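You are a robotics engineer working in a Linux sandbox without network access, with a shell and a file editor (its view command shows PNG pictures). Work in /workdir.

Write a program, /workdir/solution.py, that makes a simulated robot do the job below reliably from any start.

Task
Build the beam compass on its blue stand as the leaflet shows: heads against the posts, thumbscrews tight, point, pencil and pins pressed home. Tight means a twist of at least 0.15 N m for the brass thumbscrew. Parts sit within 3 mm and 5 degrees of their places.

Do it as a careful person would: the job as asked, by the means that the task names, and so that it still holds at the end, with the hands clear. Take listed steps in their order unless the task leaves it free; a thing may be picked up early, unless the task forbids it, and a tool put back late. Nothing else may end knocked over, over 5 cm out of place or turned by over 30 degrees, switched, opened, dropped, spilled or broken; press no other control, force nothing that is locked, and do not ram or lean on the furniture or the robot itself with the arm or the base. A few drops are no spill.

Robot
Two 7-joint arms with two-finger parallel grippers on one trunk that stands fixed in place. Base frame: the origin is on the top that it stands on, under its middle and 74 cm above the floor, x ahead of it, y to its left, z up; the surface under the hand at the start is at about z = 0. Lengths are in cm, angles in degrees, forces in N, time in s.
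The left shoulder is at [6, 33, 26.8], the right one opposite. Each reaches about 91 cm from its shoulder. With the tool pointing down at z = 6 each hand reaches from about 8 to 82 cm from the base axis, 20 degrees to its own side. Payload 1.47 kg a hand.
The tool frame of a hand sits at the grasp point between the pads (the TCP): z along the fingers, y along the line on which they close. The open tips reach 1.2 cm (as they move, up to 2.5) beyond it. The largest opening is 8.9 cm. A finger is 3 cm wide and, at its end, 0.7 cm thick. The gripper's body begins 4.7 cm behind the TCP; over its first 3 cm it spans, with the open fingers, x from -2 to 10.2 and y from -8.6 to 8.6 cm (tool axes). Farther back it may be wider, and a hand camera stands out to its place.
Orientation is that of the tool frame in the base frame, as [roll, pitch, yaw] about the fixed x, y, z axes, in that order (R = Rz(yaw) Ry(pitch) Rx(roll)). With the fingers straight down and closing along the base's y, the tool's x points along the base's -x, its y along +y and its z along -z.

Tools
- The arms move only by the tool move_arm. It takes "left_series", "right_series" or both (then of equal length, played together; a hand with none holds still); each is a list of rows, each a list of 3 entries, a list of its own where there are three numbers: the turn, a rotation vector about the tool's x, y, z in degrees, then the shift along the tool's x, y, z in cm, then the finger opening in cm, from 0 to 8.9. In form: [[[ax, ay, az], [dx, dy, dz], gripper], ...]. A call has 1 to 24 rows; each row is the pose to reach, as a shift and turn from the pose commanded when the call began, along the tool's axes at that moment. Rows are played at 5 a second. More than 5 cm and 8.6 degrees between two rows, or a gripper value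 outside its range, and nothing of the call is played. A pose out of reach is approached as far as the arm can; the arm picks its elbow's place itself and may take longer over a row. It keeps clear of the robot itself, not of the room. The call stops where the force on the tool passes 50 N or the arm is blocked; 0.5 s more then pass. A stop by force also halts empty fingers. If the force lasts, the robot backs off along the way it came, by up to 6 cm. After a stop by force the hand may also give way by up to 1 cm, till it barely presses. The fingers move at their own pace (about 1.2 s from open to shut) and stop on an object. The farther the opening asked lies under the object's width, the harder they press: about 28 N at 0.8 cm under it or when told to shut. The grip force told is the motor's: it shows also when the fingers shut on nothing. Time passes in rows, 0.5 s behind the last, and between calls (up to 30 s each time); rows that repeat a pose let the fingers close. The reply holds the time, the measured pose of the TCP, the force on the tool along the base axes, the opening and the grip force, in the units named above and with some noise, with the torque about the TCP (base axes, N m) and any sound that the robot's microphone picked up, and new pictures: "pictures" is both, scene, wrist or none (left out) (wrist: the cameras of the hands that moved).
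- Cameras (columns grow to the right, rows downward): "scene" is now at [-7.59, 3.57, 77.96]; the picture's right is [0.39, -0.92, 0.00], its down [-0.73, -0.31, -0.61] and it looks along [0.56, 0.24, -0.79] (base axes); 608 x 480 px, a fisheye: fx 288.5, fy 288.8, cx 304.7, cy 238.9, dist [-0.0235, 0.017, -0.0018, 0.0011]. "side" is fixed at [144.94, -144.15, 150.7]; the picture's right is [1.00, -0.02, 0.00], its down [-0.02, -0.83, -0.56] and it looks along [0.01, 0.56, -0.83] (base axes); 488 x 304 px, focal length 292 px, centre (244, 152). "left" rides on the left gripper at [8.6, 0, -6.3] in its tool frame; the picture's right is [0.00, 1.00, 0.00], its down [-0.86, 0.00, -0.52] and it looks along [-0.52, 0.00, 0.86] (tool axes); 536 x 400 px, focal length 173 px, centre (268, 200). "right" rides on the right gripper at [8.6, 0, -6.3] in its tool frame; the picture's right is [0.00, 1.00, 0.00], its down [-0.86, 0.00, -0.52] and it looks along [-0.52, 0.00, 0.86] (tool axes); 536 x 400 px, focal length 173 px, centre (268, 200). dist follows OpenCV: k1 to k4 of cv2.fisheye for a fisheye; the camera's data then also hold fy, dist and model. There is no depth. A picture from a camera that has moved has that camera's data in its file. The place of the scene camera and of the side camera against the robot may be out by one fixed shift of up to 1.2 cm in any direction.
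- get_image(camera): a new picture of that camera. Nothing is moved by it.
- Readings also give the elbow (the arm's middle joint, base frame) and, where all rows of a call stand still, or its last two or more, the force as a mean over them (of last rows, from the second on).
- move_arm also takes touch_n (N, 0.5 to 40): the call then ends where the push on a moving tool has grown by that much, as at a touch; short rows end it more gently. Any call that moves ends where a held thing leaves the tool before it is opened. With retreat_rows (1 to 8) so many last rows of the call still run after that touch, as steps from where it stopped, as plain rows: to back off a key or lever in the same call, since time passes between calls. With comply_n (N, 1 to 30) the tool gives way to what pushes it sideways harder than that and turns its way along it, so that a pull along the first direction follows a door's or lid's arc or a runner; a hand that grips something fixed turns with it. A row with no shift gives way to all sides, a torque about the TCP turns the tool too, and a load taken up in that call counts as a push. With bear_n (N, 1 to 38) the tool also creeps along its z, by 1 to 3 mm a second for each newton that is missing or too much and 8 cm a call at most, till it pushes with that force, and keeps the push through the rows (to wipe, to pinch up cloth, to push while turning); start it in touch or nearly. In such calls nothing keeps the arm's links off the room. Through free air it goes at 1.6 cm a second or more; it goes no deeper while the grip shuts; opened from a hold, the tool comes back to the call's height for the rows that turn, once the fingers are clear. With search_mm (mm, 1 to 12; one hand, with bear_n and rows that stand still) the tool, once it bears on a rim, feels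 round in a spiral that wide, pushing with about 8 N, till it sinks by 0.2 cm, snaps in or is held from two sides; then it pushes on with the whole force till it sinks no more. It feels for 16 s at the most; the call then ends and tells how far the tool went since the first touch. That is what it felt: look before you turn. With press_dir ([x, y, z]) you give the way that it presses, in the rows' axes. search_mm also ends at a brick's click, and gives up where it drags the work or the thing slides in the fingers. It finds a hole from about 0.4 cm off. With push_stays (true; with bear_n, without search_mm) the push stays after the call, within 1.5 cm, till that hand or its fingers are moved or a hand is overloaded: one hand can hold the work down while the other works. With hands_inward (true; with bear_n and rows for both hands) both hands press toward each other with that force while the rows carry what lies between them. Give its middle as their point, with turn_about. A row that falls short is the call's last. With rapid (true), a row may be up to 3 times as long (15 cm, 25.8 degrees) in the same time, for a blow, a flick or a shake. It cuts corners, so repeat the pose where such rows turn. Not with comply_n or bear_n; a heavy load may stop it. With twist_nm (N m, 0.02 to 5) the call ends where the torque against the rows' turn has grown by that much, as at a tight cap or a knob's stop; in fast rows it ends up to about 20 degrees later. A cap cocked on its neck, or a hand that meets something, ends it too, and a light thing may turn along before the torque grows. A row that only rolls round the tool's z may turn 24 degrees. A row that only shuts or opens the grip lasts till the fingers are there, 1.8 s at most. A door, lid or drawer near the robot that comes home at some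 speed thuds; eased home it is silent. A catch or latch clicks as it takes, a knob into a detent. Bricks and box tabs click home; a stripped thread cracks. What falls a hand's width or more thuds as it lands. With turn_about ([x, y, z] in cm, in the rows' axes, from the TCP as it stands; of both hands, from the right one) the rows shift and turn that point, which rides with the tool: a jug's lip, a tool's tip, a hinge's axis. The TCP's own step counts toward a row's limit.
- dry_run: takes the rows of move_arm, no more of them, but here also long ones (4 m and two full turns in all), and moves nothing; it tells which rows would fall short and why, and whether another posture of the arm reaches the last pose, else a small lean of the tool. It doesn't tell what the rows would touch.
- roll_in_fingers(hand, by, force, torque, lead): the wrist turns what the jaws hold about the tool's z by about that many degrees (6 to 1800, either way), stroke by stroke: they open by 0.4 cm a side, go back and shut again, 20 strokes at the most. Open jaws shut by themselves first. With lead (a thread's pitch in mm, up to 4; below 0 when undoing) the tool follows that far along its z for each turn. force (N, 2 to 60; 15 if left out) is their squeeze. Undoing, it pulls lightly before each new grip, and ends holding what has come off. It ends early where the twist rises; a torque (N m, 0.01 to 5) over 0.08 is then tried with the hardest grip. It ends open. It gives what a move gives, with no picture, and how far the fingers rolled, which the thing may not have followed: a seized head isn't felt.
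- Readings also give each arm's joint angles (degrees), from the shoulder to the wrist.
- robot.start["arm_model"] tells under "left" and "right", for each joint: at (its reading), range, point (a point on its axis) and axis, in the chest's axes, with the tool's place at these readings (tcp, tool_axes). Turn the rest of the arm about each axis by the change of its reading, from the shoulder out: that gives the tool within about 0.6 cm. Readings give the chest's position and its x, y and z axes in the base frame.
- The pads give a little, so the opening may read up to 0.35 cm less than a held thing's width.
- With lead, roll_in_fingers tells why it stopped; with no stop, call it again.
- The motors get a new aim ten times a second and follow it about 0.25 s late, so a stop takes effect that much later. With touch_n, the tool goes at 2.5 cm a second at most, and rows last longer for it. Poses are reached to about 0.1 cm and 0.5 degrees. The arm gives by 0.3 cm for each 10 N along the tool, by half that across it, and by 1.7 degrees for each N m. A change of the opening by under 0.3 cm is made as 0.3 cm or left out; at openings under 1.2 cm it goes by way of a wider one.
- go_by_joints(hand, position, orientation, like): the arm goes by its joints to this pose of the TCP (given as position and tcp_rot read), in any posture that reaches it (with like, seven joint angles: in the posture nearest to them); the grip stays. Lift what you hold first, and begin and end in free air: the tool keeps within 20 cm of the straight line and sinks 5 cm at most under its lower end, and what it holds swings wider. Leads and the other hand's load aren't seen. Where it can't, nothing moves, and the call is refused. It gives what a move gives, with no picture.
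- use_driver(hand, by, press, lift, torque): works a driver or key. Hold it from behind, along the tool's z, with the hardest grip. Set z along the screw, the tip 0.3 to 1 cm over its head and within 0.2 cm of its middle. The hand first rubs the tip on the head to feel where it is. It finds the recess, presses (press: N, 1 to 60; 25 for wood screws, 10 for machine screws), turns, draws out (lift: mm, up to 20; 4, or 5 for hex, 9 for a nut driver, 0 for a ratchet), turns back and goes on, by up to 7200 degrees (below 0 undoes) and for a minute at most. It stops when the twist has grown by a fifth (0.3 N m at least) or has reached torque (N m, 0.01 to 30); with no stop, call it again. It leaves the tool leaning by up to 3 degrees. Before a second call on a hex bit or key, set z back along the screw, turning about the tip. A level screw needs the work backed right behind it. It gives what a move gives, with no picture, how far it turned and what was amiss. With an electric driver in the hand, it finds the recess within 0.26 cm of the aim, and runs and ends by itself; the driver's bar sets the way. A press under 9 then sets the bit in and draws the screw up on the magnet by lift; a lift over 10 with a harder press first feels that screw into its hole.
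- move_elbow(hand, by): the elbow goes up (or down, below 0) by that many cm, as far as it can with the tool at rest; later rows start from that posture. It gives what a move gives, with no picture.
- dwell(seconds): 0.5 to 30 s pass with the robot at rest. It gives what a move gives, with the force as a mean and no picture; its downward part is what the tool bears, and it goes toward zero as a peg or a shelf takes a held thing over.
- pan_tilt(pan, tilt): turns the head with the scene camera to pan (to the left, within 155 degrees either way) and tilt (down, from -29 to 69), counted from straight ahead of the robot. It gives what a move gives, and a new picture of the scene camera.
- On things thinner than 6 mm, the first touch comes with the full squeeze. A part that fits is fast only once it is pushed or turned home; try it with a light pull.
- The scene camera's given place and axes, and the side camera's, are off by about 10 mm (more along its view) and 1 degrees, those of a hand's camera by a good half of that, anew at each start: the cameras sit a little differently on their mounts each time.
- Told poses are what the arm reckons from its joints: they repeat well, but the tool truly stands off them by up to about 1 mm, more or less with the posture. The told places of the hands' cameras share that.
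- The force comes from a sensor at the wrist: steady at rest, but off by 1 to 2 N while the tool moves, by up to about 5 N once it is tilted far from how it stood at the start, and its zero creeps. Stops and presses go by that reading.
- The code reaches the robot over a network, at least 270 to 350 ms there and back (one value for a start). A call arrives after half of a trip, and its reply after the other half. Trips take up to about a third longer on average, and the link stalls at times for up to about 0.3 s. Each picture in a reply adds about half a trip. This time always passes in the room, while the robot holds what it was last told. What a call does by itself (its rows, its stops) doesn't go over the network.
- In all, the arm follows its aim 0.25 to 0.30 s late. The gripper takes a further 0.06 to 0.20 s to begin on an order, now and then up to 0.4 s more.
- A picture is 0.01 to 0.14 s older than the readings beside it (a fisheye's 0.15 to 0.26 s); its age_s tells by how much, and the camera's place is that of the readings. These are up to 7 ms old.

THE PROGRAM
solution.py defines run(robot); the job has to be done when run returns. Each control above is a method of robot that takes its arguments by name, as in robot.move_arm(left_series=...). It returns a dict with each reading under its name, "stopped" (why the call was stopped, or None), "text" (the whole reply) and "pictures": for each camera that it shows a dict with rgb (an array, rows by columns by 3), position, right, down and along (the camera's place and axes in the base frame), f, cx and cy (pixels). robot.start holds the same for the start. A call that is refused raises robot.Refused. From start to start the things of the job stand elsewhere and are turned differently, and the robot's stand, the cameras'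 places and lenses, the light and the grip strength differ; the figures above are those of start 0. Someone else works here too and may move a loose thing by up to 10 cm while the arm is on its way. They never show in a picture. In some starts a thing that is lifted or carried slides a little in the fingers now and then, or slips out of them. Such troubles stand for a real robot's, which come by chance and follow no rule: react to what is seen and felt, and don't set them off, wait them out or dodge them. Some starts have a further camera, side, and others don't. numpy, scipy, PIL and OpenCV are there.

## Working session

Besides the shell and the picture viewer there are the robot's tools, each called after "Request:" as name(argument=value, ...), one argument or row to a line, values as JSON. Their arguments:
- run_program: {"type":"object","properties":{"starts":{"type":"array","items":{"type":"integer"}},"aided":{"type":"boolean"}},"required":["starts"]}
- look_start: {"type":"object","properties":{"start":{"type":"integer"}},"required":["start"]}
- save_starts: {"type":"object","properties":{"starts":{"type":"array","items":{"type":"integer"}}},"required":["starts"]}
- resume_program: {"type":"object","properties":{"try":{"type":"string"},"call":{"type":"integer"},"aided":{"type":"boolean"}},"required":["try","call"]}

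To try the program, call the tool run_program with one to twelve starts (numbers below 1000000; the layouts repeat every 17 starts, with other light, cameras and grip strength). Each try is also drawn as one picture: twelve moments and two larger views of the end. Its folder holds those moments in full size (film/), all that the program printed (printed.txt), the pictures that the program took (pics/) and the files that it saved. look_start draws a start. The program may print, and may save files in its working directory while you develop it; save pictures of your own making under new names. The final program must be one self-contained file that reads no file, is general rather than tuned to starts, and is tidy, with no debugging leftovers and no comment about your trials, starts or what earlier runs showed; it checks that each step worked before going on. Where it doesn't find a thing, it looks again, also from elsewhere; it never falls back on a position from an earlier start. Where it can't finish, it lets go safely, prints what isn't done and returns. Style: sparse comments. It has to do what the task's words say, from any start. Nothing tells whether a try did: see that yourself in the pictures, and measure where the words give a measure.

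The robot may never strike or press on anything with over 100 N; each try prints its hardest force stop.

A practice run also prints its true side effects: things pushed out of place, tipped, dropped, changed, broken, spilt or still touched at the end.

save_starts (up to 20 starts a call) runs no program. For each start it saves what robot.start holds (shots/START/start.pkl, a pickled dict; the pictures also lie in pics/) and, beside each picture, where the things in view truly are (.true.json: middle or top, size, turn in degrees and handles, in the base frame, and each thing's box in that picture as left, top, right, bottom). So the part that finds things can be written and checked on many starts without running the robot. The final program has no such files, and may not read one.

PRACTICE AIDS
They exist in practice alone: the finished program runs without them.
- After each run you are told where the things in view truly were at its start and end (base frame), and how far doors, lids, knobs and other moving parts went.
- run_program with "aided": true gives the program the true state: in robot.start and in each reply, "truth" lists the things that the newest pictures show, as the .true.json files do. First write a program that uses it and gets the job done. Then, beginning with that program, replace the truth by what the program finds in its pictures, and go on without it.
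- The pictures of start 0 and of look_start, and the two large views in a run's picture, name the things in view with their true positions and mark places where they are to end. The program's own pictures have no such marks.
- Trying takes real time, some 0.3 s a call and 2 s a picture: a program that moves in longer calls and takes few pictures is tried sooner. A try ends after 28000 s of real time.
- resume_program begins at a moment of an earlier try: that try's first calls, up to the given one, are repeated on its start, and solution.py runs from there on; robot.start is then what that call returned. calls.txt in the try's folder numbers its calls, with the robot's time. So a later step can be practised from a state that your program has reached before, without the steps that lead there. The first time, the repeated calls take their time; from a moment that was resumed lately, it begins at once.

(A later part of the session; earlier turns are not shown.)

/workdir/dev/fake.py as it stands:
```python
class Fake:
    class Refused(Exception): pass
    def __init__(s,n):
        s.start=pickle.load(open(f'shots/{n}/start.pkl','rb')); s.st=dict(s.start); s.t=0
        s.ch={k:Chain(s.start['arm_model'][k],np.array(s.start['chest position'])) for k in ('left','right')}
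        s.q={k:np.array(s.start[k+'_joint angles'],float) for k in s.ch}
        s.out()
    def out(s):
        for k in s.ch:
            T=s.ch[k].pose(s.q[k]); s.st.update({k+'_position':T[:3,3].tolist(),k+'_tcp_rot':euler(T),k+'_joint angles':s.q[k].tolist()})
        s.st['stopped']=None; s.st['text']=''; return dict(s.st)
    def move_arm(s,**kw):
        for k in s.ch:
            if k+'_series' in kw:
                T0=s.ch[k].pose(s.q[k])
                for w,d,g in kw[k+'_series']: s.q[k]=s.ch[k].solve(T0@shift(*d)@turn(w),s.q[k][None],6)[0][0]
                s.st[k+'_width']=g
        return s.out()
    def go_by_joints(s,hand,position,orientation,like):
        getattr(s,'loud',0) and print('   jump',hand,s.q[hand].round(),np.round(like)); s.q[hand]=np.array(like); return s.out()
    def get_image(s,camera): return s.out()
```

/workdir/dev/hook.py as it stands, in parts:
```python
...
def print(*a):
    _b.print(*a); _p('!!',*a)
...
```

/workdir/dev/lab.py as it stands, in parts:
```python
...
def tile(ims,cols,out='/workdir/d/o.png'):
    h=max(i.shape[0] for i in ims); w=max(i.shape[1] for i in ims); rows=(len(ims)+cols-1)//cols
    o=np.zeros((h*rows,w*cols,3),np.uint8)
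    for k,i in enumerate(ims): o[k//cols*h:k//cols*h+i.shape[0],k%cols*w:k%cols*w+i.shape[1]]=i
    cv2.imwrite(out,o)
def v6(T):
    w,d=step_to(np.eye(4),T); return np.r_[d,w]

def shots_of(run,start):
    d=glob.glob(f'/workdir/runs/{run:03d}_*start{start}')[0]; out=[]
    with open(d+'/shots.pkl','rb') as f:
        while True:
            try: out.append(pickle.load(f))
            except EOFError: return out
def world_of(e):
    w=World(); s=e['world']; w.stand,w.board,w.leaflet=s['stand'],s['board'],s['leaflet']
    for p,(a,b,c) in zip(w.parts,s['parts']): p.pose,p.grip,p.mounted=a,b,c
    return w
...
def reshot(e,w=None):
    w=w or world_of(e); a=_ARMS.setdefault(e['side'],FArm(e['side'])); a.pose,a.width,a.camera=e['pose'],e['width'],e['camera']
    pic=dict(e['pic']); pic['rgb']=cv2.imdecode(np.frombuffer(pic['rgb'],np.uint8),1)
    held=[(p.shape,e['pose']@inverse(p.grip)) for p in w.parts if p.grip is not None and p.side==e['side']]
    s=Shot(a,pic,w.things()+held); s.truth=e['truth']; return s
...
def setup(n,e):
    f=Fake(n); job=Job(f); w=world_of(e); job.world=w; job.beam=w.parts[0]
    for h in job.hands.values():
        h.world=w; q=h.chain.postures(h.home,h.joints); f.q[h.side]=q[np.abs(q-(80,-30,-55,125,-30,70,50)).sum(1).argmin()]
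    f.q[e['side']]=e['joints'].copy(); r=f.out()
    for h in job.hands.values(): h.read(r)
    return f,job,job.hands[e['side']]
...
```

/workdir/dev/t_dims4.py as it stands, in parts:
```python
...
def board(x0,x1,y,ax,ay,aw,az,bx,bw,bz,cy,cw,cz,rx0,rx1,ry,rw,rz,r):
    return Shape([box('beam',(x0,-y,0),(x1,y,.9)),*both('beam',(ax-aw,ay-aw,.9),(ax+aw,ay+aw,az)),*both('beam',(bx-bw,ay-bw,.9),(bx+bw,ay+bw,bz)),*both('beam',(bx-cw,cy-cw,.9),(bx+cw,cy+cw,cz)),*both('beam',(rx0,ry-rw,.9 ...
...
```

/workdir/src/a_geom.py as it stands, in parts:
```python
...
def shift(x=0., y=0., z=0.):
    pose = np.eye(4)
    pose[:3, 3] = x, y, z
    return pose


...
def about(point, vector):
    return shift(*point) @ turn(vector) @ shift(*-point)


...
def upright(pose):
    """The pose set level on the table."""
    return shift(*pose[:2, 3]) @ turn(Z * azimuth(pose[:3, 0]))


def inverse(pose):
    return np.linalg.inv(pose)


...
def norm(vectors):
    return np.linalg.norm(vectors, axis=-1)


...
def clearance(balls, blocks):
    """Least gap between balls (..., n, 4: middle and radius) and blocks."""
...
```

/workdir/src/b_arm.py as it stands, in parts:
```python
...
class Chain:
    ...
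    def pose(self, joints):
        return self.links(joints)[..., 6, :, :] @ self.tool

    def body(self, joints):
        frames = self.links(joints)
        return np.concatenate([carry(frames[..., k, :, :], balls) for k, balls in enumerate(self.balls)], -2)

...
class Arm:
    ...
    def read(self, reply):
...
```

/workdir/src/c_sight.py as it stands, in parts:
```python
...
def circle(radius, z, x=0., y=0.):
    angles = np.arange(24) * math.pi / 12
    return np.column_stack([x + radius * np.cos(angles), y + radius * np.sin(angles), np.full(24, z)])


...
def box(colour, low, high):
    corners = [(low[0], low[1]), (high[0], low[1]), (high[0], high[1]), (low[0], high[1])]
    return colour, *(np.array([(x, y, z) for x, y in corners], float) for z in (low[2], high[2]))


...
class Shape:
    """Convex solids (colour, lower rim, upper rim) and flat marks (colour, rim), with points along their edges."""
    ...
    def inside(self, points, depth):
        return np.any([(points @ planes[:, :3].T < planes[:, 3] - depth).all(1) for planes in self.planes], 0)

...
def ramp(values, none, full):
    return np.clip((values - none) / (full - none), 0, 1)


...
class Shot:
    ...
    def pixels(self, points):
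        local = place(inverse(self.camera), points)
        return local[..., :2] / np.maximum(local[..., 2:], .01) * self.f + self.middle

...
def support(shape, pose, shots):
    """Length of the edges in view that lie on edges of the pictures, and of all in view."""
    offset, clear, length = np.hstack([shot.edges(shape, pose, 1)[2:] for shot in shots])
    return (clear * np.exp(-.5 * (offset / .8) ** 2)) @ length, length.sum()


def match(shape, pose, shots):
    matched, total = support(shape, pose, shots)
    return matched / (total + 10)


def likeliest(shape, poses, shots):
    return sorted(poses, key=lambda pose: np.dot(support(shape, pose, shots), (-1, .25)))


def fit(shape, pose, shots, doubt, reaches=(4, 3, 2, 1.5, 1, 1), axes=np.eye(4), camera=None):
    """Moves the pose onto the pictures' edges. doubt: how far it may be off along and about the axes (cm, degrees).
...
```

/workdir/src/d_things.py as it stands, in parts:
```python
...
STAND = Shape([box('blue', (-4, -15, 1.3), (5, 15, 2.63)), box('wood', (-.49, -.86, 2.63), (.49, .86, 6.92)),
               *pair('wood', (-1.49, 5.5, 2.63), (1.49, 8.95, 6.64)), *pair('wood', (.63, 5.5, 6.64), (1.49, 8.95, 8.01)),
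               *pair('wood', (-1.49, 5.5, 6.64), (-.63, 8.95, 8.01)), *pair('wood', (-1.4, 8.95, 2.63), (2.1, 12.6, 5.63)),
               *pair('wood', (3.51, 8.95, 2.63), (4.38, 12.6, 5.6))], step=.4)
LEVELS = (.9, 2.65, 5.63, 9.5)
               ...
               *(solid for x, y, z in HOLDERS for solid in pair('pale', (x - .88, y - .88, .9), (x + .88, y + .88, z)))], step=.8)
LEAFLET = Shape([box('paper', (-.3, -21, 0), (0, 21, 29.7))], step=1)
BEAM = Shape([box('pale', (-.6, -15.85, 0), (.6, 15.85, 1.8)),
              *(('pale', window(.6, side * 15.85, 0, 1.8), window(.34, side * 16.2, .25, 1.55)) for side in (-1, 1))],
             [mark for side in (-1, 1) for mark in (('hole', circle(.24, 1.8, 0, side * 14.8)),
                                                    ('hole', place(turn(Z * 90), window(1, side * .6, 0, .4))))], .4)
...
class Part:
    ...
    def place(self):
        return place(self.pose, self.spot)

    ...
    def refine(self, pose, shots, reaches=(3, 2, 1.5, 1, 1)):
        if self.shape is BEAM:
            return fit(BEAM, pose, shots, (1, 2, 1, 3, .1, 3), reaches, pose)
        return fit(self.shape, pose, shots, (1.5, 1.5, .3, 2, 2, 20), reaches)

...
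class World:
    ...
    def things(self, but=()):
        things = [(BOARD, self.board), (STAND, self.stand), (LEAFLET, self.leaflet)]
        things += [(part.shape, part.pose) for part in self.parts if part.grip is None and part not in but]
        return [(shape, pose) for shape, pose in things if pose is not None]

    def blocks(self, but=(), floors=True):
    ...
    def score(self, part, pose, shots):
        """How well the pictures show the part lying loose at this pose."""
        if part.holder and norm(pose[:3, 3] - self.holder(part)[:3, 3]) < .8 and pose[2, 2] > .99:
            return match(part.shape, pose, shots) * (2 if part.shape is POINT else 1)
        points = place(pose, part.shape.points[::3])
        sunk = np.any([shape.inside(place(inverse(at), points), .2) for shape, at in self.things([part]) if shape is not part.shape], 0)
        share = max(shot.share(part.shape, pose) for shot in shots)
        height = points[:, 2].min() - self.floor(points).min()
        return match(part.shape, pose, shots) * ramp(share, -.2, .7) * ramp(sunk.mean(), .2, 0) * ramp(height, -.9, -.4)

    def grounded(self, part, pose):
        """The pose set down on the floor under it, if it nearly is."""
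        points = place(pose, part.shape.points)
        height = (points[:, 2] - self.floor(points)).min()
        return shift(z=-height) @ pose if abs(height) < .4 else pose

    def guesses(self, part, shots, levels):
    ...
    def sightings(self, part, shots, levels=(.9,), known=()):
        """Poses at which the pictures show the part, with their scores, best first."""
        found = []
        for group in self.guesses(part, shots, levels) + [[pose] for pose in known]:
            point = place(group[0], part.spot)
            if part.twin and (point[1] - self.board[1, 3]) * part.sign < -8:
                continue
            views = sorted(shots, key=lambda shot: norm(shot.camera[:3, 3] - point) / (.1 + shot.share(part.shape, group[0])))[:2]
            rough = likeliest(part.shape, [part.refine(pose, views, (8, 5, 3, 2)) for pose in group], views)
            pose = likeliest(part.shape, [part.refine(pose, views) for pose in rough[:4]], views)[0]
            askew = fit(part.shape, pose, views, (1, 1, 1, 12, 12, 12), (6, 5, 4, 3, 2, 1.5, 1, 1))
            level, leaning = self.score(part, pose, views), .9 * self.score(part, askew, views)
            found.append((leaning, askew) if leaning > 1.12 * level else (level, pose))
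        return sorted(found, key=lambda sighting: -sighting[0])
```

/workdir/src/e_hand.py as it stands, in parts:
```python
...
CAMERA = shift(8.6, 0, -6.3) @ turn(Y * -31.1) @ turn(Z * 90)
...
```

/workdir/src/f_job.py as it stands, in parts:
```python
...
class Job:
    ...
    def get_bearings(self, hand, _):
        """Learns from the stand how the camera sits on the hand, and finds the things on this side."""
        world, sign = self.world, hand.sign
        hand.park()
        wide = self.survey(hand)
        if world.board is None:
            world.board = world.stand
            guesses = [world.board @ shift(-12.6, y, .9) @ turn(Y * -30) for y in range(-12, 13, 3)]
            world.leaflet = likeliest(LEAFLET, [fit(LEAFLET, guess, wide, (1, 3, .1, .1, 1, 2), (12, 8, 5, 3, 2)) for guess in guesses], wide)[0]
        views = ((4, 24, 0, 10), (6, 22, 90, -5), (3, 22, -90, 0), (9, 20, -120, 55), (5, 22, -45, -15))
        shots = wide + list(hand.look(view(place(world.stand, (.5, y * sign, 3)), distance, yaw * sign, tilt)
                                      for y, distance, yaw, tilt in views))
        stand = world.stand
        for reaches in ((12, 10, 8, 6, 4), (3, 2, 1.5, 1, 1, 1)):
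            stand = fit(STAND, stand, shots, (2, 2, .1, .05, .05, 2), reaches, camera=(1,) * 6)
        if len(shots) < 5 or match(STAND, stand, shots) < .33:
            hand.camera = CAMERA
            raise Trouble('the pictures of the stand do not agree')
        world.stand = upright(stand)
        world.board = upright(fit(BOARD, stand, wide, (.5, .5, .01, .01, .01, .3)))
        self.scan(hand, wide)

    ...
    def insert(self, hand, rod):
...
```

```bash
cd /workdir && cat > dev/t_cal.py <<'E'
exec(open('/workdir/dev/lab.py').read())
import os
def cams(c): return v6(inverse(CAMERA)@c)
out={}
for run in (52,54):
  for d in sorted(glob.glob(f'runs/{run:03d}_*')):
    if not os.path.exists(d+'/shots.pkl'): continue
    s=int(d.split('start')[1]); S=shots_of(run,s)
    T=[t for x in S[:20] for t in (x['truth'] or []) if 'compass stand' in t['name']][0]; true=shift(39,T['centre'][1])
    first=min(k for k,e in enumerate(S) if e['world']['parts'][0][2])
    for side in ('left','right'):
        E=[e for e in S[:first+(0 if side=='left' else 12)] if e['side']==side]; used=E[-1]['camera']
        sh=[]
        for e in E[:40]:
            e=dict(e); e['camera']=used; w=world_of(S[first-1]) if e['world']['board'] is None or 'bearings' in e['tag'] else world_of(e); 
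            if 'bearings' in e['tag']: w=world_of(S[14])
            sh.append(reshot(e,w))
        arm=sh[0].arm; arm.camera=used
        for k in range(3): fit(STAND,true,sh,(.03,.03,.001,.001,.001,.05),(3,2,1.5,1,1,1),camera=(1,)*6)
        dcam=v6(inverse(arm.camera)@used); out[run,s,side]=arm.camera
        print(run,s,side[0],len(sh),'f %.1f'%sh[0].f,'ref',cams(arm.camera),'used-ref',dcam,'m %.2f'%match(STAND,true,sh),flush=True)
pickle.dump(out,open('d/refcam.pkl','wb'))
E
time python3 dev/t_cal.py
```

```text
52 10 l 15 f 173.2 ref [ 0.33  0.2   0.03  0.06 -0.28  0.09] used-ref [-0.01  0.01 -0.05  0.01 -0.03 -0.07] m 0.46
52 10 r 16 f 173.2 ref [-0.07  0.21 -1.34  0.48 -0.14 -0.02] used-ref [-0.01 -0.01  0.04  0.01  0.03 -0.05] m 0.49
52 12 l 21 f 173.2 ref [ 0.53  0.01  0.06 -0.48  0.6  -0.29] used-ref [ 0.03  0.02  0.01 -0.02 -0.11 -0.03] m 0.41
52 12 r 16 f 173.2 ref [-0.08 -0.13 -1.41 -0.36  0.48 -0.55] used-ref [-0.01  0.01  0.01  0.02  0.03 -0.12] m 0.46
52 13 l 16 f 173.2 ref [ 0.16 -0.19  1.58 -0.17  0.66 -0.4 ] used-ref [-0.01 -0.02 -0.01 -0.03  0.02  0.04] m 0.39
52 13 r 16 f 173.2 ref [-0.19  0.18  0.7   0.62 -0.03  0.11] used-ref [ 0.    0.04  0.06  0.13  0.04 -0.19] m 0.44
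52 15 l 15 f 173.2 ref [ 0.04 -0.35  0.72 -0.3  -0.32  0.02] used-ref [ 0.05  0.04 -0.    0.08 -0.12  0.07] m 0.36
52 15 r 16 f 173.2 ref [-0.15  0.09  0.12  0.25  0.83  0.27] used-ref [ 0.    0.06 -0.05  0.03 -0.04  0.09] m 0.48
52 16 l 15 f 173.2 ref [ 0.23 -0.14  0.08  0.52  0.3  -0.27] used-ref [ 0.07  0.1  -0.06  0.09 -0.23 -0.09] m 0.44
52 16 r 16 f 173.2 ref [ 0.73 -0.18 -0.5  -0.24 -0.12  0.34] used-ref [-0.02  0.01 -0.   -0.01  0.05 -0.06] m 0.53
52 20 l 15 f 173.2 ref [-0.38  0.67 -0.32 -0.15  0.27  0.33] used-ref [-0.01 -0.02 -0.02 -0.03 -0.02  0.1 ] m 0.46
52 20 r 16 f 173.2 ref [-0.29  0.49 -0.66 -0.23  0.19  0.03] used-ref [-0.07  0.04  0.    0.07  0.14 -0.02] m 0.40
52 28 l 15 f 173.2 ref [-0.02 -0.38 -0.58  0.2  -0.31  0.35] used-ref [ 0.05  0.   -0.01  0.02 -0.1   0.09] m 0.42
52 28 r 17 f 173.2 ref [ 0.04 -0.07 -0.3   0.04 -0.36 -0.38] used-ref [ 0.05 -0.07  0.15 -0.01 -0.12 -0.27] m 0.49
52 31 l 22 f 173.2 ref [-0.25  0.21  0.47  0.28  0.04  0.73] used-ref [ 0.07  0.08  0.06  0.15 -0.15 -0.08] m 0.45
52 31 r 17 f 173.2 ref [-0.84  0.77  0.39  0.58  0.31  0.11] used-ref [-0.03 -0.05  0.09 -0.03  0.1  -0.08] m 0.39
52 6 l 15 f 173.2 ref [ 0.28  0.2   0.55 -0.11  0.66 -0.09] used-ref [ 0.01 -0.02  0.06  0.02 -0.06  0.09] m 0.41
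52 6 r 16 f 173.2 ref [ 0.08  0.15 -0.9  -0.23  0.11 -0.19] used-ref [ 0.    0.06  0.03  0.14  0.01 -0.08] m 0.47
52 7 l 15 f 173.2 ref [ 0.59 -0.19  0.34 -0.34  0.15 -0.4 ] used-ref [ 0.05  0.04  0.02  0.08 -0.14  0.04] m 0.45
52 7 r 16 f 173.2 ref [ 0.57 -0.14 -0.08  0.7   0.12 -0.44] used-ref [ 0.   -0.01  0.01  0.01 -0.01 -0.01] m 0.48
52 8 l 15 f 173.2 ref [ 0.37  0.13 -0.79  0.1  -0.24  0.59] used-ref [ 0.05 -0.    0.01 -0.   -0.09 -0.03] m 0.50
52 8 r 19 f 173.2 ref [ 0.58  0.03  0.2  -0.41 -0.15 -0.35] used-ref [-0.02  0.03  0.02  0.08  0.07 -0.06] m 0.44
52 9 l 15 f 173.2 ref [-0.25 -0.1  -0.16 -0.66  0.36 -0.1 ] used-ref [ 0.08 -0.   -0.03 -0.07 -0.17  0.08] m 0.48
52 9 r 16 f 173.2 ref [ 0.77  0.52 -0.21 -0.39  0.17 -0.89] used-ref [-0.02  0.1  -0.01  0.24  0.06 -0.07] m 0.45
54 13 l 16 f 173.2 ref [ 0.17 -0.16  1.58 -0.03  0.64 -0.37] used-ref [ 0.01  0.    0.07  0.09  0.02 -0.14] m 0.38
54 13 r 16 f 173.2 ref [-0.16  0.19  0.68  0.66 -0.1   0.09] used-ref [-0.04  0.05  0.05  0.14  0.13 -0.11] m 0.46
54 17 l 40 f 173.2 ref [-0.24 -0.01 -0.29  0.12 -0.6   0.05] used-ref [ 0.13 -0.03  0.13  0.06 -0.31 -0.  ] m 0.33
54 17 r 16 f 173.2 ref [ 0.59 -0.73 -0.09  0.37  0.04 -0.11] used-ref [-0.07  0.04  0.02  0.03  0.21  0.04] m 0.40
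54 18 l 23 f 173.2 ref [-0.35  0.04  0.27 -0.33 -0.43  0.17] used-ref [ 0.06  0.11  0.04  0.22 -0.11  0.09] m 0.44
54 18 r 16 f 173.2 ref [ 0.21  0.37 -0.95  0.2   0.28  0.44] used-ref [-0.06  0.08  0.01  0.21  0.18 -0.08] m 0.45
54 21 l 15 f 173.2 ref [-0.16 -0.12 -1.11 -0.69 -0.   -0.27] used-ref [ 0.03  0.   -0.03 -0.04 -0.08 -0.15] m 0.44
54 21 r 19 f 173.2 ref [-0.17  0.12 -1.48  0.46  0.05  0.1 ] used-ref [-0.   -0.03  0.07  0.    0.04 -0.09] m 0.36
54 22 l 15 f 173.2 ref [-0.58 -0.27 -1.05  0.33  0.25  0.51] used-ref [-0.   -0.07  0.04 -0.09 -0.03  0.24] m 0.38
54 22 r 16 f 173.2 ref [-0.01 -0.75 -1.43  0.69  0.17  0.17] used-ref [ 0.01 -0.03  0.04 -0.01 -0.03 -0.02] m 0.53
54 23 l 15 f 173.2 ref [ 0.26  0.43  0.21 -0.31 -0.06  0.01] used-ref [-0.05 -0.11  0.03 -0.18  0.14  0.11] m 0.41
54 23 r 16 f 173.2 ref [ 0.04 -0.23  0.14 -0.2  -0.39 -0.16] used-ref [-0.05  0.02  0.01  0.07  0.14 -0.05] m 0.48
54 24 l 15 f 173.2 ref [-0.04  0.13  0.39 -0.29 -0.03  0.36] used-ref [ 0.03 -0.01 -0.01 -0.01 -0.07  0.  ] m 0.37
54 24 r 16 f 173.2 ref [ 0.68 -0.46  0.43 -0.93  0.3  -0.18] used-ref [ 0.08  0.05 -0.    0.02 -0.17 -0.11] m 0.42
54 26 l 16 f 173.2 ref [ 0.12  0.23  0.58 -0.28  0.2   0.51] used-ref [ 0.09  0.05 -0.1   0.04 -0.2   0.05] m 0.40
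54 26 r 16 f 173.2 ref [ 0.06 -0.57  0.18  0.36 -1.01  0.07] used-ref [-0.03 -0.07 -0.02 -0.11  0.07  0.01] m 0.45
54 27 l 15 f 173.2 ref [-0.29  0.14 -0.66 -0.18  0.34 -0.21] used-ref [ 0.03 -0.03  0.04 -0.   -0.11  0.12] m 0.46
54 27 r 17 f 173.2 ref [-0.19 -0.36  0.42 -0.03  0.02 -0.09] used-ref [-0.01  0.05  0.11  0.28 -0.01 -0.22] m 0.45
54 30 l 15 f 173.2 ref [-0.38 -0.08 -0.54 -0.5   0.14 -0.17] used-ref [-0.02 -0.   -0.04 -0.06  0.02 -0.01] m 0.31
54 30 r 16 f 173.2 ref [ 0.03  0.7   0.31 -0.34  0.14 -0.32] used-ref [-0.01  0.02 -0.01  0.03  0.05  0.03] m 0.52
54 37 l 21 f 173.2 ref [-0.22  0.26 -0.1  -0.41  0.07  0.25] used-ref [ 0.   -0.01 -0.04 -0.07  0.   -0.06] m 0.41
54 37 r 16 f 173.2 ref [ 0.95  0.05 -0.32  0.09 -0.38  0.52] used-ref [-0.09 -0.04  0.   -0.03  0.3  -0.31] m 0.43
real	1m21.166s
user	1m18.546s
sys	0m0.389s
```

```bash
cd /workdir && python3 - <<'E'
p='src/d_things.py'; s=open(p).read()
s=s.replace("""LEAFLET = Shape([box('paper', (-.3, -21, 0), (0, 21, 29.7))], step=1)
""","""LEAFLET, EASEL = (Shape([box('paper', (-depth, -21, 0), (0, 21, 29.7))], step=1) for depth in (.3, 15))
""")
s=s.replace("""        points = place(pose, part.shape.points[::3])
        sunk = np.any([shape.inside(place(inverse(at), points), .2) for shape, at in self.things([part]) if shape is not part.shape], 0)
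""","""        points = place(self.grounded(part, pose), part.shape.points[::3])
        solids = [(shape, at) for shape, at in self.things([part]) if shape is not part.shape] + [(EASEL, self.leaflet)]
        sunk = np.any([shape.inside(place(inverse(at), points), .2) for shape, at in solids], 0)
""")
s=s.replace("""        return shift(z=-height) @ pose if abs(height) < .4 else pose
""","""        return shift(z=-height) @ pose if -.6 < height < .4 else pose
""")
s=s.replace("""            rough = likeliest(part.shape, [part.refine(pose, views, (8, 5, 3, 2)) for pose in group], views)
""","""            rough = likeliest(part.shape, [part.refine(pose, views, (8, 5, 3, 2)) for pose in group], views)
            if part.shape is BEAM:
                rough.insert(0, likeliest(BEAM, [rough[0] @ shift(y=y) for y in np.arange(-10, 10, .4)], views)[0])
""")
open(p,'w').write(s)
p='src/f_job.py'; s=open(p).read()
s=s.replace("""            stand = fit(STAND, stand, shots, (2, 2, .1, .05, .05, 2), reaches, camera=(1,) * 6)
""","""            stand = fit(STAND, upright(stand), shots, (2, 2, .1, .05, .05, 2), reaches, camera=(1,) * 6)
""")
open(p,'w').write(s)
E
cat > dev/t_b2.py <<'E'
exec(open('dev/lab.py').read())
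S=shots_of(54,17)
for ns in ((0,1),(14,15),(16,),(21,),(22,),(23,24,25),(26,27,28),(37,),(38,39),(43,),(46,47),(48,49),(50,),(64,65),(73,74),(75,76,77,78),(85,)):
    e=S[max(ns[0],14)]; w=world_of(e)
    for n in ns: S[n]['camera']=e['camera']
    sh=[reshot(S[n],w) for n in ns]; b=w.parts[0]; t=time.time()
    f=w.sightings(b,sh,LEVELS if len(ns)==1 else (.9,))
    print(ns,'%.1fs'%(time.time()-t),[('%.2f'%v,place(p,b.spot).round(1),round(p[2,2],1)) for v,p in f[:3]])
E
python3 dev/t_b2.py | sed 's/np.float64//g; s/array//g'
cat > dev/t_c1.py <<'E'
exec(open('dev/lab.py').read())
S=shots_of(54,21); e=S[57]; f,job,h=setup(4,e); B=h.chain.body(e['joints']); bl=job.world.blocks()
R=np.array([[clearance(B[[k]],[b]) for b in bl] for k in range(len(B))])
for k in range(len(B)):
    if R[k].min()<3: j=R[k].argmin(); print(k,B[k],j,bl[j][0][:3,3],bl[j][1],R[k].min())
E
python3 dev/t_c1.py
```

```text
(0, 1) 3.1s [('0.47', ([53.6,  2.8,  1.5]), (1.0)), ('0.42', ([53.1,  2.9,  2.3]), (-0.0)), ('0.42', ([53.2,  3.2,  2.2]), (-0.0))]
(14, 15) 3.3s [('0.75', ([53.7,  2.6,  1.5]), (1.0)), ('0.70', ([53.7,  2.6,  1.5]), (-1.0)), ('0.69', ([53.6,  2.6,  1.6]), (-1.0))]
(16,) 4.0s [('0.42', ([53.6,  2.5,  1.8]), (-1.0)), ('0.42', ([53.4,  2.5,  2. ]), (-1.0)), ('0.39', ([51.6,  4.3,  6.3]), (1.0))]
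(21,) 4.1s [('0.27', ([32.8, 27.5,  6.6]), (-0.0)), ('0.27', ([29.4, 26. ,  5. ]), (0.0)), ('0.18', ([26.7, 30.1,  8.3]), (0.0))]
(22,) 3.8s [('0.26', ([51.1,  3.4,  3.1]), (-1.0)), ('0.25', ([23.8, 23.9, 10.6]), (1.0)), ('0.24', ([20. , 23.9, 10.6]), (1.0))]
(23, 24, 25) 3.9s [('0.40', ([53.3,  2.6,  1.7]), (-1.0)), ('0.40', ([53.3,  2.6,  1.7]), (-1.0)), ('0.01', ([24.7, -2. ,  1.8]), (-1.0))]
(26, 27, 28) 4.3s [('0.42', ([53.7,  2.7,  1.4]), (1.0)), ('0.35', ([ 20.1, -62.5,   3.8]), (1.0)), ('0.00', ([53.5,  2.5,  1.5]), (-1.0))]
(37,) 4.0s [('0.42', ([53.6,  2.4,  1.8]), (-1.0)), ('0.42', ([53.5,  2.5,  1.9]), (-1.0)), ('0.40', ([53.8,  3.1,  2. ]), (-1.0))]
(38, 39) 2.6s [('0.57', ([53.5,  2.8,  1.3]), (1.0)), ('0.54', ([53.5,  2.7,  1.3]), (-1.0)), ('0.18', ([64.3, 13.9,  1. ]), (-1.0))]
(43,) 4.0s [('0.36', ([53.2,  3. ,  1.8]), (-1.0)), ('0.35', ([52. ,  3.4,  2.7]), (-1.0)), ('0.34', ([52.4,  4.1,  2.6]), (-1.0))]
(46, 47) 2.8s [('0.59', ([53.6,  2.9,  1.4]), (1.0)), ('0.06', ([38.8, 40.4,  1.5]), (-1.0)), ('0.01', ([ 47.9, -30.6,   1.8]), (1.0))]
(48, 49) 2.8s [('0.59', ([53.7,  2.8,  1.5]), (1.0)), ('0.53', ([54.2,  4.1,  1.5]), (-1.0)), ('0.51', ([54.5,  5. ,  1.5]), (-1.0))]
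(50,) 4.6s [('0.44', ([52.6,  3.2,  5.9]), (1.0)), ('0.36', ([52.1,  3.4,  8.1]), (-1.0)), ('0.35', ([52.2,  3.6,  8.2]), (-1.0))]
(64, 65) 2.6s [('0.59', ([53.7,  2.9,  1.6]), (1.0)), ('0.55', ([53.7,  2.9,  1.5]), (-1.0)), ('0.06', ([ 47.1, -31. ,   1.4]), (0.1))]
(73, 74) 3.3s [('0.37', ([54.5,  5.5,  1.9]), (0.0)), ('0.32', ([56.4, 10.4,  2. ]), (0.0)), ('0.08', ([62.2, 61. ,  3.5]), (-1.0))]
(75, 76, 77, 78) 6.1s [('0.39', ([54.2,  4.3,  1.6]), (-1.0)), ('0.00', ([26.1,  5.9,  1.6]), (0.0)), ('0.00', ([23.3, -9.7,  1.7]), (1.0))]
(85,) 3.9s [('0.37', ([53.2,  2.7,  1.7]), (-1.0)), ('0.36', ([51.8,  3.1,  2.7]), (-1.0)), ('0.35', ([52.5,  3.5,  2.3]), (-1.0))]
17 [42.13 67.38 20.33  5.2 ] 1 [ 24.5 136.2  49.5] [74.5 62.8 49.5] 0.8188736276156687
18 [45.05 68.3  16.9   5.2 ] 1 [ 24.5 136.2  49.5] [74.5 62.8 49.5] -0.1061595869944556
20 [53.38 67.19 13.19  5.2 ] 1 [ 24.5 136.2  49.5] [74.5 62.8 49.5] 1.0084020828306235
```

```bash
cd /workdir && cat > dev/t_wall.py <<'E'
exec(open('dev/lab.py').read())
ims=[]
for st in (17,21,13):
    S=shots_of(54,st); e=S[1]; e['camera']=S[14]['camera']; w=world_of(S[14]); s=reshot(e,w); im=cv2.resize(s.rgb[...,::-1].astype('u1'),None,fx=3,fy=3,interpolation=cv2.INTER_CUBIC)
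    yb=w.board[1,3]
    for dy,c in ((66.5,(0,0,255)),(68.5,(0,255,0)),(70.5,(255,0,0)),(72.5,(0,255,255))):
        for z in (-74,0):
            P=np.array([(x,yb+dy,z) for x in (np.arange(60,200,6) if z else np.arange(0,66,2))])
            for uv in s.pixels(P): cv2.circle(im,tuple(((uv+.5)*3).astype(int)),2,c,-1)
    ims.append(im[:330,300:])
tile(ims,1)
E
python3 dev/t_wall.py
```

```text
(no output)
```

View /workdir/d/o.png

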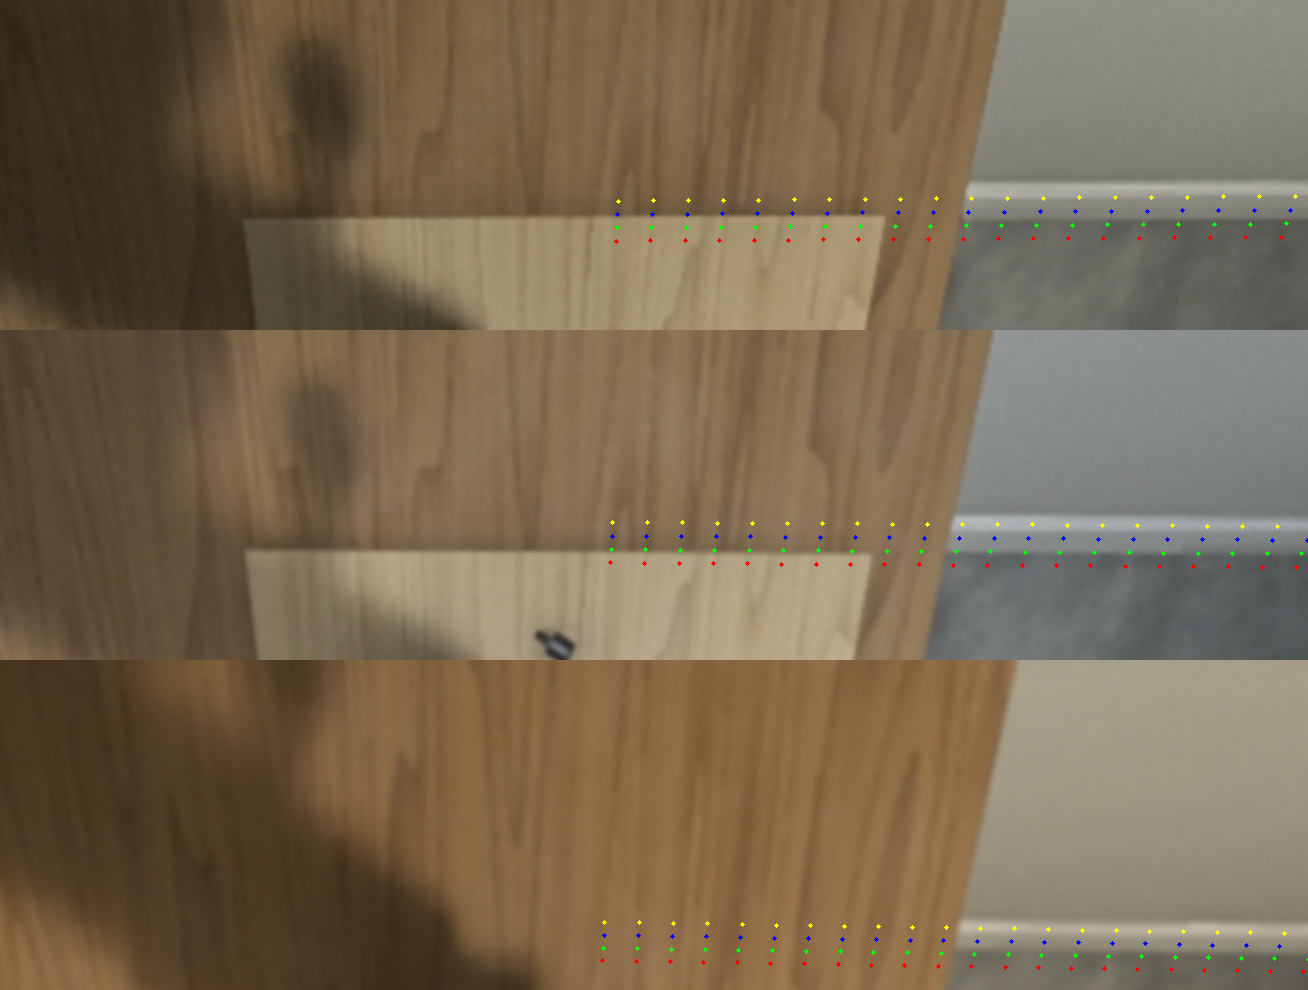

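```bash
cd /workdir && python3 - <<'E'
p='src/d_things.py'; s=open(p).read()
s=s.replace("""                rough.insert(0, likeliest(BEAM, [rough[0] @ shift(y=y) for y in np.arange(-10, 10, .4)], views)[0])
""","""                slid = likeliest(BEAM, [rough[0] @ shift(y=y) for y in np.arange(-10, 10, .4)], views)[0]
                rough = likeliest(BEAM, [pose @ shift(y=place(inverse(pose), slid[:3, 3])[1]) for pose in rough], views)
""")
open(p,'w').write(s)
E
python3 dev/t_b2.py | sed 's/np.float64//g; s/array//g' | cut -c1-150
cat > dev/t_b3.py <<'E'
exec(open('dev/lab.py').read())
import os
for run in (52,54):
  for d in sorted(glob.glob(f'runs/{run:03d}_*')):
    if not os.path.exists(d+'/shots.pkl'): continue
    s=int(d.split('start')[1]); S=shots_of(run,s); out=[]
    k=min(k for k,e in enumerate(S) if 'seat_beam' in e['tag'])
    for ns in ((0,1),(k,k+1)):
        e=S[k]; w=world_of(e)
        for n in ns: S[n]['camera']=e['camera']
        T=[t for n in ns for t in S[n]['truth'] if 'beam' in t['name']]
        sh=[reshot(S[n],w) for n in ns]; b=w.parts[0]; f=w.sightings(b,sh)
        v,p=f[0]; wrong=[u for u,q in f if q[2,2]<.9 or norm(place(q,b.spot)-T[0]['centre'])>1]
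        out.append('%.2f %s up %.1f | wrong %.2f'%(v,(place(p,b.spot)-T[0]['centre']).round(1),p[2,2],max(wrong,default=0)))
    print(run,s,*out,sep='   ',flush=True)
E
python3 dev/t_b3.py
```

```text
(0, 1) 3.3s [('0.47', ([53.6,  2.8,  1.5]), (1.0)), ('0.45', ([53.6,  2.8,  1.5]), (-1.0)), ('0.44', ([53.7,  3.1,  1.5]), (-1.0))]
(14, 15) 3.5s [('0.75', ([53.7,  2.6,  1.5]), (1.0)), ('0.75', ([53.7,  2.6,  1.4]), (1.0)), ('0.75', ([53.7,  2.6,  1.5]), (1.0))]
(16,) 4.2s [('0.43', ([53.7,  2.5,  1.6]), (1.0)), ('0.43', ([53.5,  2.5,  1.8]), (1.0)), ('0.39', ([51.6,  4.3,  6.2]), (1.0))]
(21,) 4.1s [('0.27', ([32.8, 27.5,  6.6]), (-0.0)), ('0.27', ([29.4, 26. ,  5. ]), (0.0)), ('0.18', ([27.1, 29.9,  8.1]), (-0.0))]
(22,) 3.7s [('0.30', ([50.9,  3.6,  3.3]), (1.0)), ('0.25', ([23.8, 23.9, 10.6]), (1.0)), ('0.24', ([20. , 23.9, 10.6]), (1.0))]
(23, 24, 25) 4.1s [('0.41', ([53.6,  2.8,  1.6]), (1.0)), ('0.41', ([53.6,  2.8,  1.6]), (1.0)), ('0.01', ([24.7, -2. ,  1.8]), (-1.0))]
(26, 27, 28) 4.6s [('0.42', ([53.7,  2.7,  1.4]), (1.0)), ('0.42', ([53.7,  2.7,  1.4]), (1.0)), ('0.35', ([ 20.1, -62.5,   3.8]), (1.0))]
(37,) 4.2s [('0.43', ([53.5,  2.4,  1.9]), (1.0)), ('0.43', ([53.5,  2.4,  1.9]), (1.0)), ('0.41', ([53.7,  3.1,  2. ]), (-1.0))]
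(38, 39) 2.7s [('0.57', ([53.5,  2.8,  1.3]), (1.0)), ('0.57', ([53.5,  2.8,  1.3]), (1.0)), ('0.19', ([64.3, 13.9,  1. ]), (-1.0))]
(43,) 4.0s [('0.37', ([51.5,  3.3,  3. ]), (1.0)), ('0.35', ([52.1,  3.4,  2.6]), (-1.0)), ('0.34', ([52.4,  4.1,  2.6]), (-1.0))]
(46, 47) 2.8s [('0.59', ([53.6,  2.9,  1.4]), (1.0)), ('0.09', ([38. , 40.3,  1.5]), (0.0)), ('0.01', ([ 47.9, -30.6,   1.8]), (1.0))]
(48, 49) 2.6s [('0.59', ([53.7,  2.8,  1.5]), (1.0)), ('0.53', ([54.2,  4.1,  1.5]), (-1.0)), ('0.52', ([54.5,  4.9,  1.5]), (-1.0))]
(50,) 4.3s [('0.70', ([53.7,  2.5,  1.6]), (1.0)), ('0.44', ([52.6,  3.2,  5.9]), (1.0)), ('0.36', ([52.1,  3.4,  8.1]), (-1.0))]
(64, 65) 2.7s [('0.59', ([53.7,  2.9,  1.5]), (1.0)), ('0.59', ([53.7,  2.9,  1.6]), (1.0)), ('0.05', ([ 48.2, -30.6,   2.3]), (-1.0))]
(73, 74) 3.3s [('0.29', ([55.1,  4.3,  0.8]), (-0.9)), ('0.18', ([57.1,  9.6,  0.9]), (-0.9)), ('0.09', ([62.9, 60.8,  4.1]), (1.0))]
(75, 76, 77, 78) 6.4s [('0.42', ([53.6,  2.8,  1.6]), (1.0)), ('0.00', ([26.1,  5.8,  1.5]), (0.0)), ('0.00', ([23.2, -9.8,  1.6]), (-1.0))]
(85,) 4.3s [('0.39', ([53. ,  2.7,  1.8]), (1.0)), ('0.38', ([51.7,  3.2,  2.8]), (1.0)), ('0.35', ([53.1,  3.3,  1.9]), (-1.0))]
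52   10   0.52 [0.1 0.1 0. ] up -1.0 | wrong 0.52   0.63 [-0.   0.1  0. ] up 1.0 | wrong 0.57
52   12   0.61 [ 0.3 -0.1 -0.1] up 0.9 | wrong 0.36   0.55 [-0.2  0.1 -0.2] up 1.0 | wrong 0.09
52   13   0.22 [12.2 68.3 -1.6] up -1.0 | wrong 0.22   0.67 [0.  0.  0.2] up 1.0 | wrong 0.10
52   15   0.54 [ 0.2  0.1 -0.1] up -1.0 | wrong 0.54   0.60 [-0.1  0.2  0. ] up 1.0 | wrong 0.00
52   16   0.54 [ 0.4 -0.1 -0.2] up 0.9 | wrong 0.04   0.59 [-0.   0.1 -0.1] up 1.0 | wrong 0.00
52   20   0.56 [ 0.4 -0.3 -0.2] up 0.9 | wrong 0.53   0.60 [ 0.  -0.1  0.1] up 1.0 | wrong 0.42
52   28   0.52 [ 0.3 -0.9 -0.6] up -1.0 | wrong 0.52   0.54 [-0.1  0.1 -0.1] up 1.0 | wrong 0.49
52   31   0.46 [ 0.1  0.1 -0.2] up 1.0 | wrong 0.17   0.65 [-0.   0.1  0.1] up 1.0 | wrong 0.17
52   6   0.55 [ 0.1 -0.1 -0.1] up 1.0 | wrong 0.50   0.50 [-0.   0.   0.1] up 1.0 | wrong 0.41
52   7   0.56 [ 0.3 -0.1 -0.3] up 0.9 | wrong 0.08   0.60 [-0.1 -0.   0. ] up 1.0 | wrong 0.51
52   8   0.61 [ 0.3 -0.2 -0.2] up -1.0 | wrong 0.61   0.64 [-0. -0. -0.] up 1.0 | wrong 0.53
52   9   0.59 [ 0.   0.1 -0.5] up 1.0 | wrong 0.56   0.62 [-0.  0.  0.] up 1.0 | wrong 0.00
54   13   0.28 [-26.   15.8   0.8] up 1.0 | wrong 0.28   0.57 [-0.   0.3  0.7] up 1.0 | wrong 0.56
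54   17   0.47 [-0.1  0.3 -0.3] up 1.0 | wrong 0.45   0.75 [-0.   0.1 -0.3] up 1.0 | wrong 0.00
54   18   0.58 [ 0.2  0.  -0.1] up 1.0 | wrong 0.17   0.59 [-0.  0.  0.] up 1.0 | wrong 0.05
54   21   0.55 [ 0.2 -0.2  0.2] up -1.0 | wrong 0.55   0.56 [-0. -0. -0.] up 1.0 | wrong 0.00
54   22   0.57 [ 0.3 -0.2 -0. ] up 1.0 | wrong 0.00   0.59 [ 0.1 -0.1  0.1] up 1.0 | wrong 0.51
54   23   0.59 [0.1 0.3 0.1] up 1.0 | wrong 0.58   0.60 [0.1 0.1 0.1] up 1.0 | wrong 0.52
54   24   0.51 [ 0.3 -0.3 -0.1] up -0.9 | wrong 0.51   0.51 [-0.  0. -0.] up 1.0 | wrong 0.00
54   26   0.07 [ 9.9 -3.1 -1.8] up 0.2 | wrong 0.07   0.66 [-0.  -0.2  0.2] up -1.0 | wrong 0.66
54   27   0.57 [ 0.1 -0.2  0.4] up -1.0 | wrong 0.57   0.66 [ 0.  0. -0.] up 1.0 | wrong 0.55
54   30   0.56 [-0.   0.2 -0.5] up 1.0 | wrong 0.55   0.51 [-0.1 -0.1  0.1] up 1.0 | wrong 0.07
54   37   0.54 [ 0.3 -0.   0.1] up -0.9 | wrong 0.54   0.51 [-0.1  0.  -0. ] up 1.0 | wrong 0.05
```

```bash
cd /workdir && cat > dev/t_b4.py <<'E'
exec(open('dev/lab.py').read())
import os
for run in (52,54):
  for d in sorted(glob.glob(f'runs/{run:03d}_*')):
    if not os.path.exists(d+'/shots.pkl'): continue
    s=int(d.split('start')[1]); S=shots_of(run,s)
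    k=min(k for k,e in enumerate(S) if 'seat_beam' in e['tag'] and 'grasp' in e['tag']); ns=(k-2,k-1)
    w=world_of(S[k]); sh=[reshot(S[n],w) for n in ns]; b=w.parts[0]; p=b.pose
    up=b.refine(p,sh); dn=b.refine(p@about(np.array([0,0,.9]),Y*180),sh)
    f=w.sightings(b,sh,known=[p@about(np.array([0,0,.9]),Y*180)])
    print(run,s,ns,'m %.2f %.2f'%(match(BEAM,up,sh),match(BEAM,dn,sh)),'like %.0f %.0f'%tuple(np.dot(support(BEAM,q,sh),(1,-.25)) for q in (up,dn)),[('%.2f'%v,round(q[2,2])) for v,q in f[:3]],flush=True)
E
python3 dev/t_b4.py
```

```text
52 10 (14, 15) m 0.63 0.60 like 769 689 [('0.63', 1), ('0.63', 1), ('0.60', -1)]
52 12 (14, 15) m 0.55 0.54 like 620 584 [('0.55', 1), ('0.54', -1), ('0.09', -1)]
52 13 (15, 16) m 0.53 0.49 like 576 488 [('0.53', 1), ('0.53', 1), ('0.49', -1)]
52 15 (14, 15) m 0.60 0.55 like 747 635 [('0.60', 1), ('0.60', 1), ('0.55', -1)]
52 16 (14, 15) m 0.59 0.55 like 698 612 [('0.59', 1), ('0.55', -1), ('0.00', 0)]
52 20 (14, 15) m 0.60 0.54 like 673 553 [('0.60', 1), ('0.54', -1), ('0.42', -1)]
52 28 (14, 15) m 0.54 0.52 like 583 527 [('0.54', 1), ('0.54', 1), ('0.52', -1)]
52 31 (15, 16) m 0.66 0.61 like 830 716 [('0.66', 1), ('0.61', -1), ('0.34', 0)]
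52 6 (14, 15) m 0.50 0.45 like 509 397 [('0.50', 1), ('0.45', -1), ('0.41', -1)]
52 7 (14, 15) m 0.60 0.55 like 753 639 [('0.60', 1), ('0.55', -1), ('0.51', -1)]
52 8 (14, 15) m 0.64 0.60 like 776 684 [('0.64', 1), ('0.60', -1), ('0.53', -1)]
52 9 (14, 15) m 0.62 0.57 like 763 641 [('0.62', 1), ('0.62', 1), ('0.62', 1)]
54 13 (15, 16) m 0.53 0.49 like 645 535 [('0.53', 1), ('0.53', 1), ('0.53', 1)]
54 17 (106, 107) m 0.59 0.55 like 703 599 [('0.59', 1), ('0.59', 1), ('0.55', -1)]
54 18 (14, 15) m 0.59 0.54 like 677 567 [('0.59', 1), ('0.59', 1), ('0.54', -1)]
54 21 (14, 15) m 0.56 0.52 like 604 512 [('0.56', 1), ('0.56', 1), ('0.52', -1)]
54 22 (14, 15) m 0.59 0.55 like 671 587 [('0.59', 1), ('0.59', 1), ('0.55', -1)]
54 23 (14, 15) m 0.59 0.58 like 694 644 [('0.60', 1), ('0.58', -1), ('0.52', -1)]
54 24 (14, 15) m 0.51 0.46 like 553 447 [('0.51', 1), ('0.51', 1), ('0.46', -1)]
54 26 (15, 16) m 0.58 0.54 like 614 565 [('0.58', 1), ('0.58', 1), ('0.58', 1)]
54 27 (14, 15) m 0.66 0.62 like 804 701 [('0.66', 1), ('0.62', -1), ('0.55', -1)]
54 30 (14, 15) m 0.51 0.47 like 534 443 [('0.51', 1), ('0.51', 1), ('0.47', -1)]
54 37 (14, 15) m 0.51 0.48 like 532 459 [('0.51', 1), ('0.48', -1), ('0.05', -1)]
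```

```bash
cd /workdir && python3 - <<'E'
p='src/d_things.py'; s=open(p).read()
s=s.replace("""        return match(part.shape, pose, shots) * ramp(share, -.2, .7) * ramp(sunk.mean(), .2, 0) * ramp(height, -.9, -.4)
""","""        odds = .95 if part.shape is BEAM and pose[2, 2] < -.7 else 1
        return odds * match(part.shape, pose, shots) * ramp(share, -.2, .7) * ramp(sunk.mean(), .2, 0) * ramp(height, -.9, -.4)
""")
open(p,'w').write(s)
E
sed -n 255,319p src/e_hand.py; python3 dev/build.py hook sab
```

```text
        self.part, self.span, self.origin, part.grip = part, width, origin, grip
        self.load = carry(inverse(grip), part.shape.balls())

    def grasp(self, part, width, grip):
        """Closes in on the part from a little way back along the fingers, checking its place on the way."""
        self.grip(width + SPARE)
        shots = [self.shot()]
        at = self.confirm(part, shots) @ grip
        stopped = self.move(at @ shift(z=-1), cm=.5, hold=0, touch_n=5) or self.move(at, cm=.2, touch_n=5)
        short = step_to(self.pose, at)[1][2]
        if stopped and short > .3:
            raise Trouble('the fingers met something on the way to it')
        at = self.confirm(part, shots + [self.shot()]) @ grip
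        self.settle(at @ shift(z=-max(short, 0) - .05) if stopped else at)
        self.grip(0)
        if abs(self.width - width) > .35:
            self.grip(width + SPARE)
            raise Trouble('the fingers did not close on it')
        self.hold(part, width, grip @ shift(*step_to(at, self.pose)[1] * (1, 0, 1)), part.pose)

    def pick(self, part, pose, width, grip):
        part.pose, at = pose, pose @ grip
        self.reach(at @ shift(z=-6), at, shift(z=7) @ at)
        self.grasp(part, width, grip)
        self.go(shift(z=7) @ self.aim)

    def check_grip(self, shot):
        """Measures how the part sits in the fingers."""
        part, held = self.part, self.carried
        ray = place(inverse(self.pose), place(held, part.shape.centre)) - CAMERA[:3, 3]
        axes = self.pose @ turn(Y * math.degrees(math.atan2(ray[0], ray[2])))
        seen = fit(part.shape, held, [shot], (.05 if part.shape is BEAM else .3, .3, .04, 1, 1, 1), axes=axes)
        moved = norm(place(seen, part.shape.corners) - place(held, part.shape.corners)).max()
        if self.width < self.span - .35 or match(part.shape, seen, [shot]) < part.faint or moved > .4:
            raise Trouble('it has slid in the fingers')
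        part.grip = inverse(seen) @ self.pose

    def forget(self, pose):
        self.part.pose, self.part.grip = pose, None
        self.part, self.load = None, np.zeros((0, 4))

    def release(self):
        self.forget(self.carried)
        self.grip(self.span + SPARE)
        self.go(self.aim @ shift(z=-5), 2.)

    def lay(self, goal):
        at = goal @ self.part.grip
        self.reach(shift(z=6) @ at, at, at @ shift(z=-5))
        self.move(shift(z=-.5) @ at, cm=.2, hold=0, touch_n=3)
        self.release()

    def recover(self):
        """Comes clear of the work with empty fingers."""
        if self.part and self.part.mounted:
            self.release()
        if self.pose[2, 3] < 18 or self.other.part:
            self.move(shift(z=5) @ self.aim if self.part else self.aim @ shift(z=-5), 1.)
        if part := self.part:
            if self.width < self.span - .4:
                return self.forget(part.resting(part.ups[0], 0, place(self.carried, part.spot), .9))
            stood = part.holder and self.origin[2, 2] > .9
            self.lay(shift(*self.free_spot(part) - self.origin[:3, 3]) @ self.origin if stood else self.origin)

1711 lines
```

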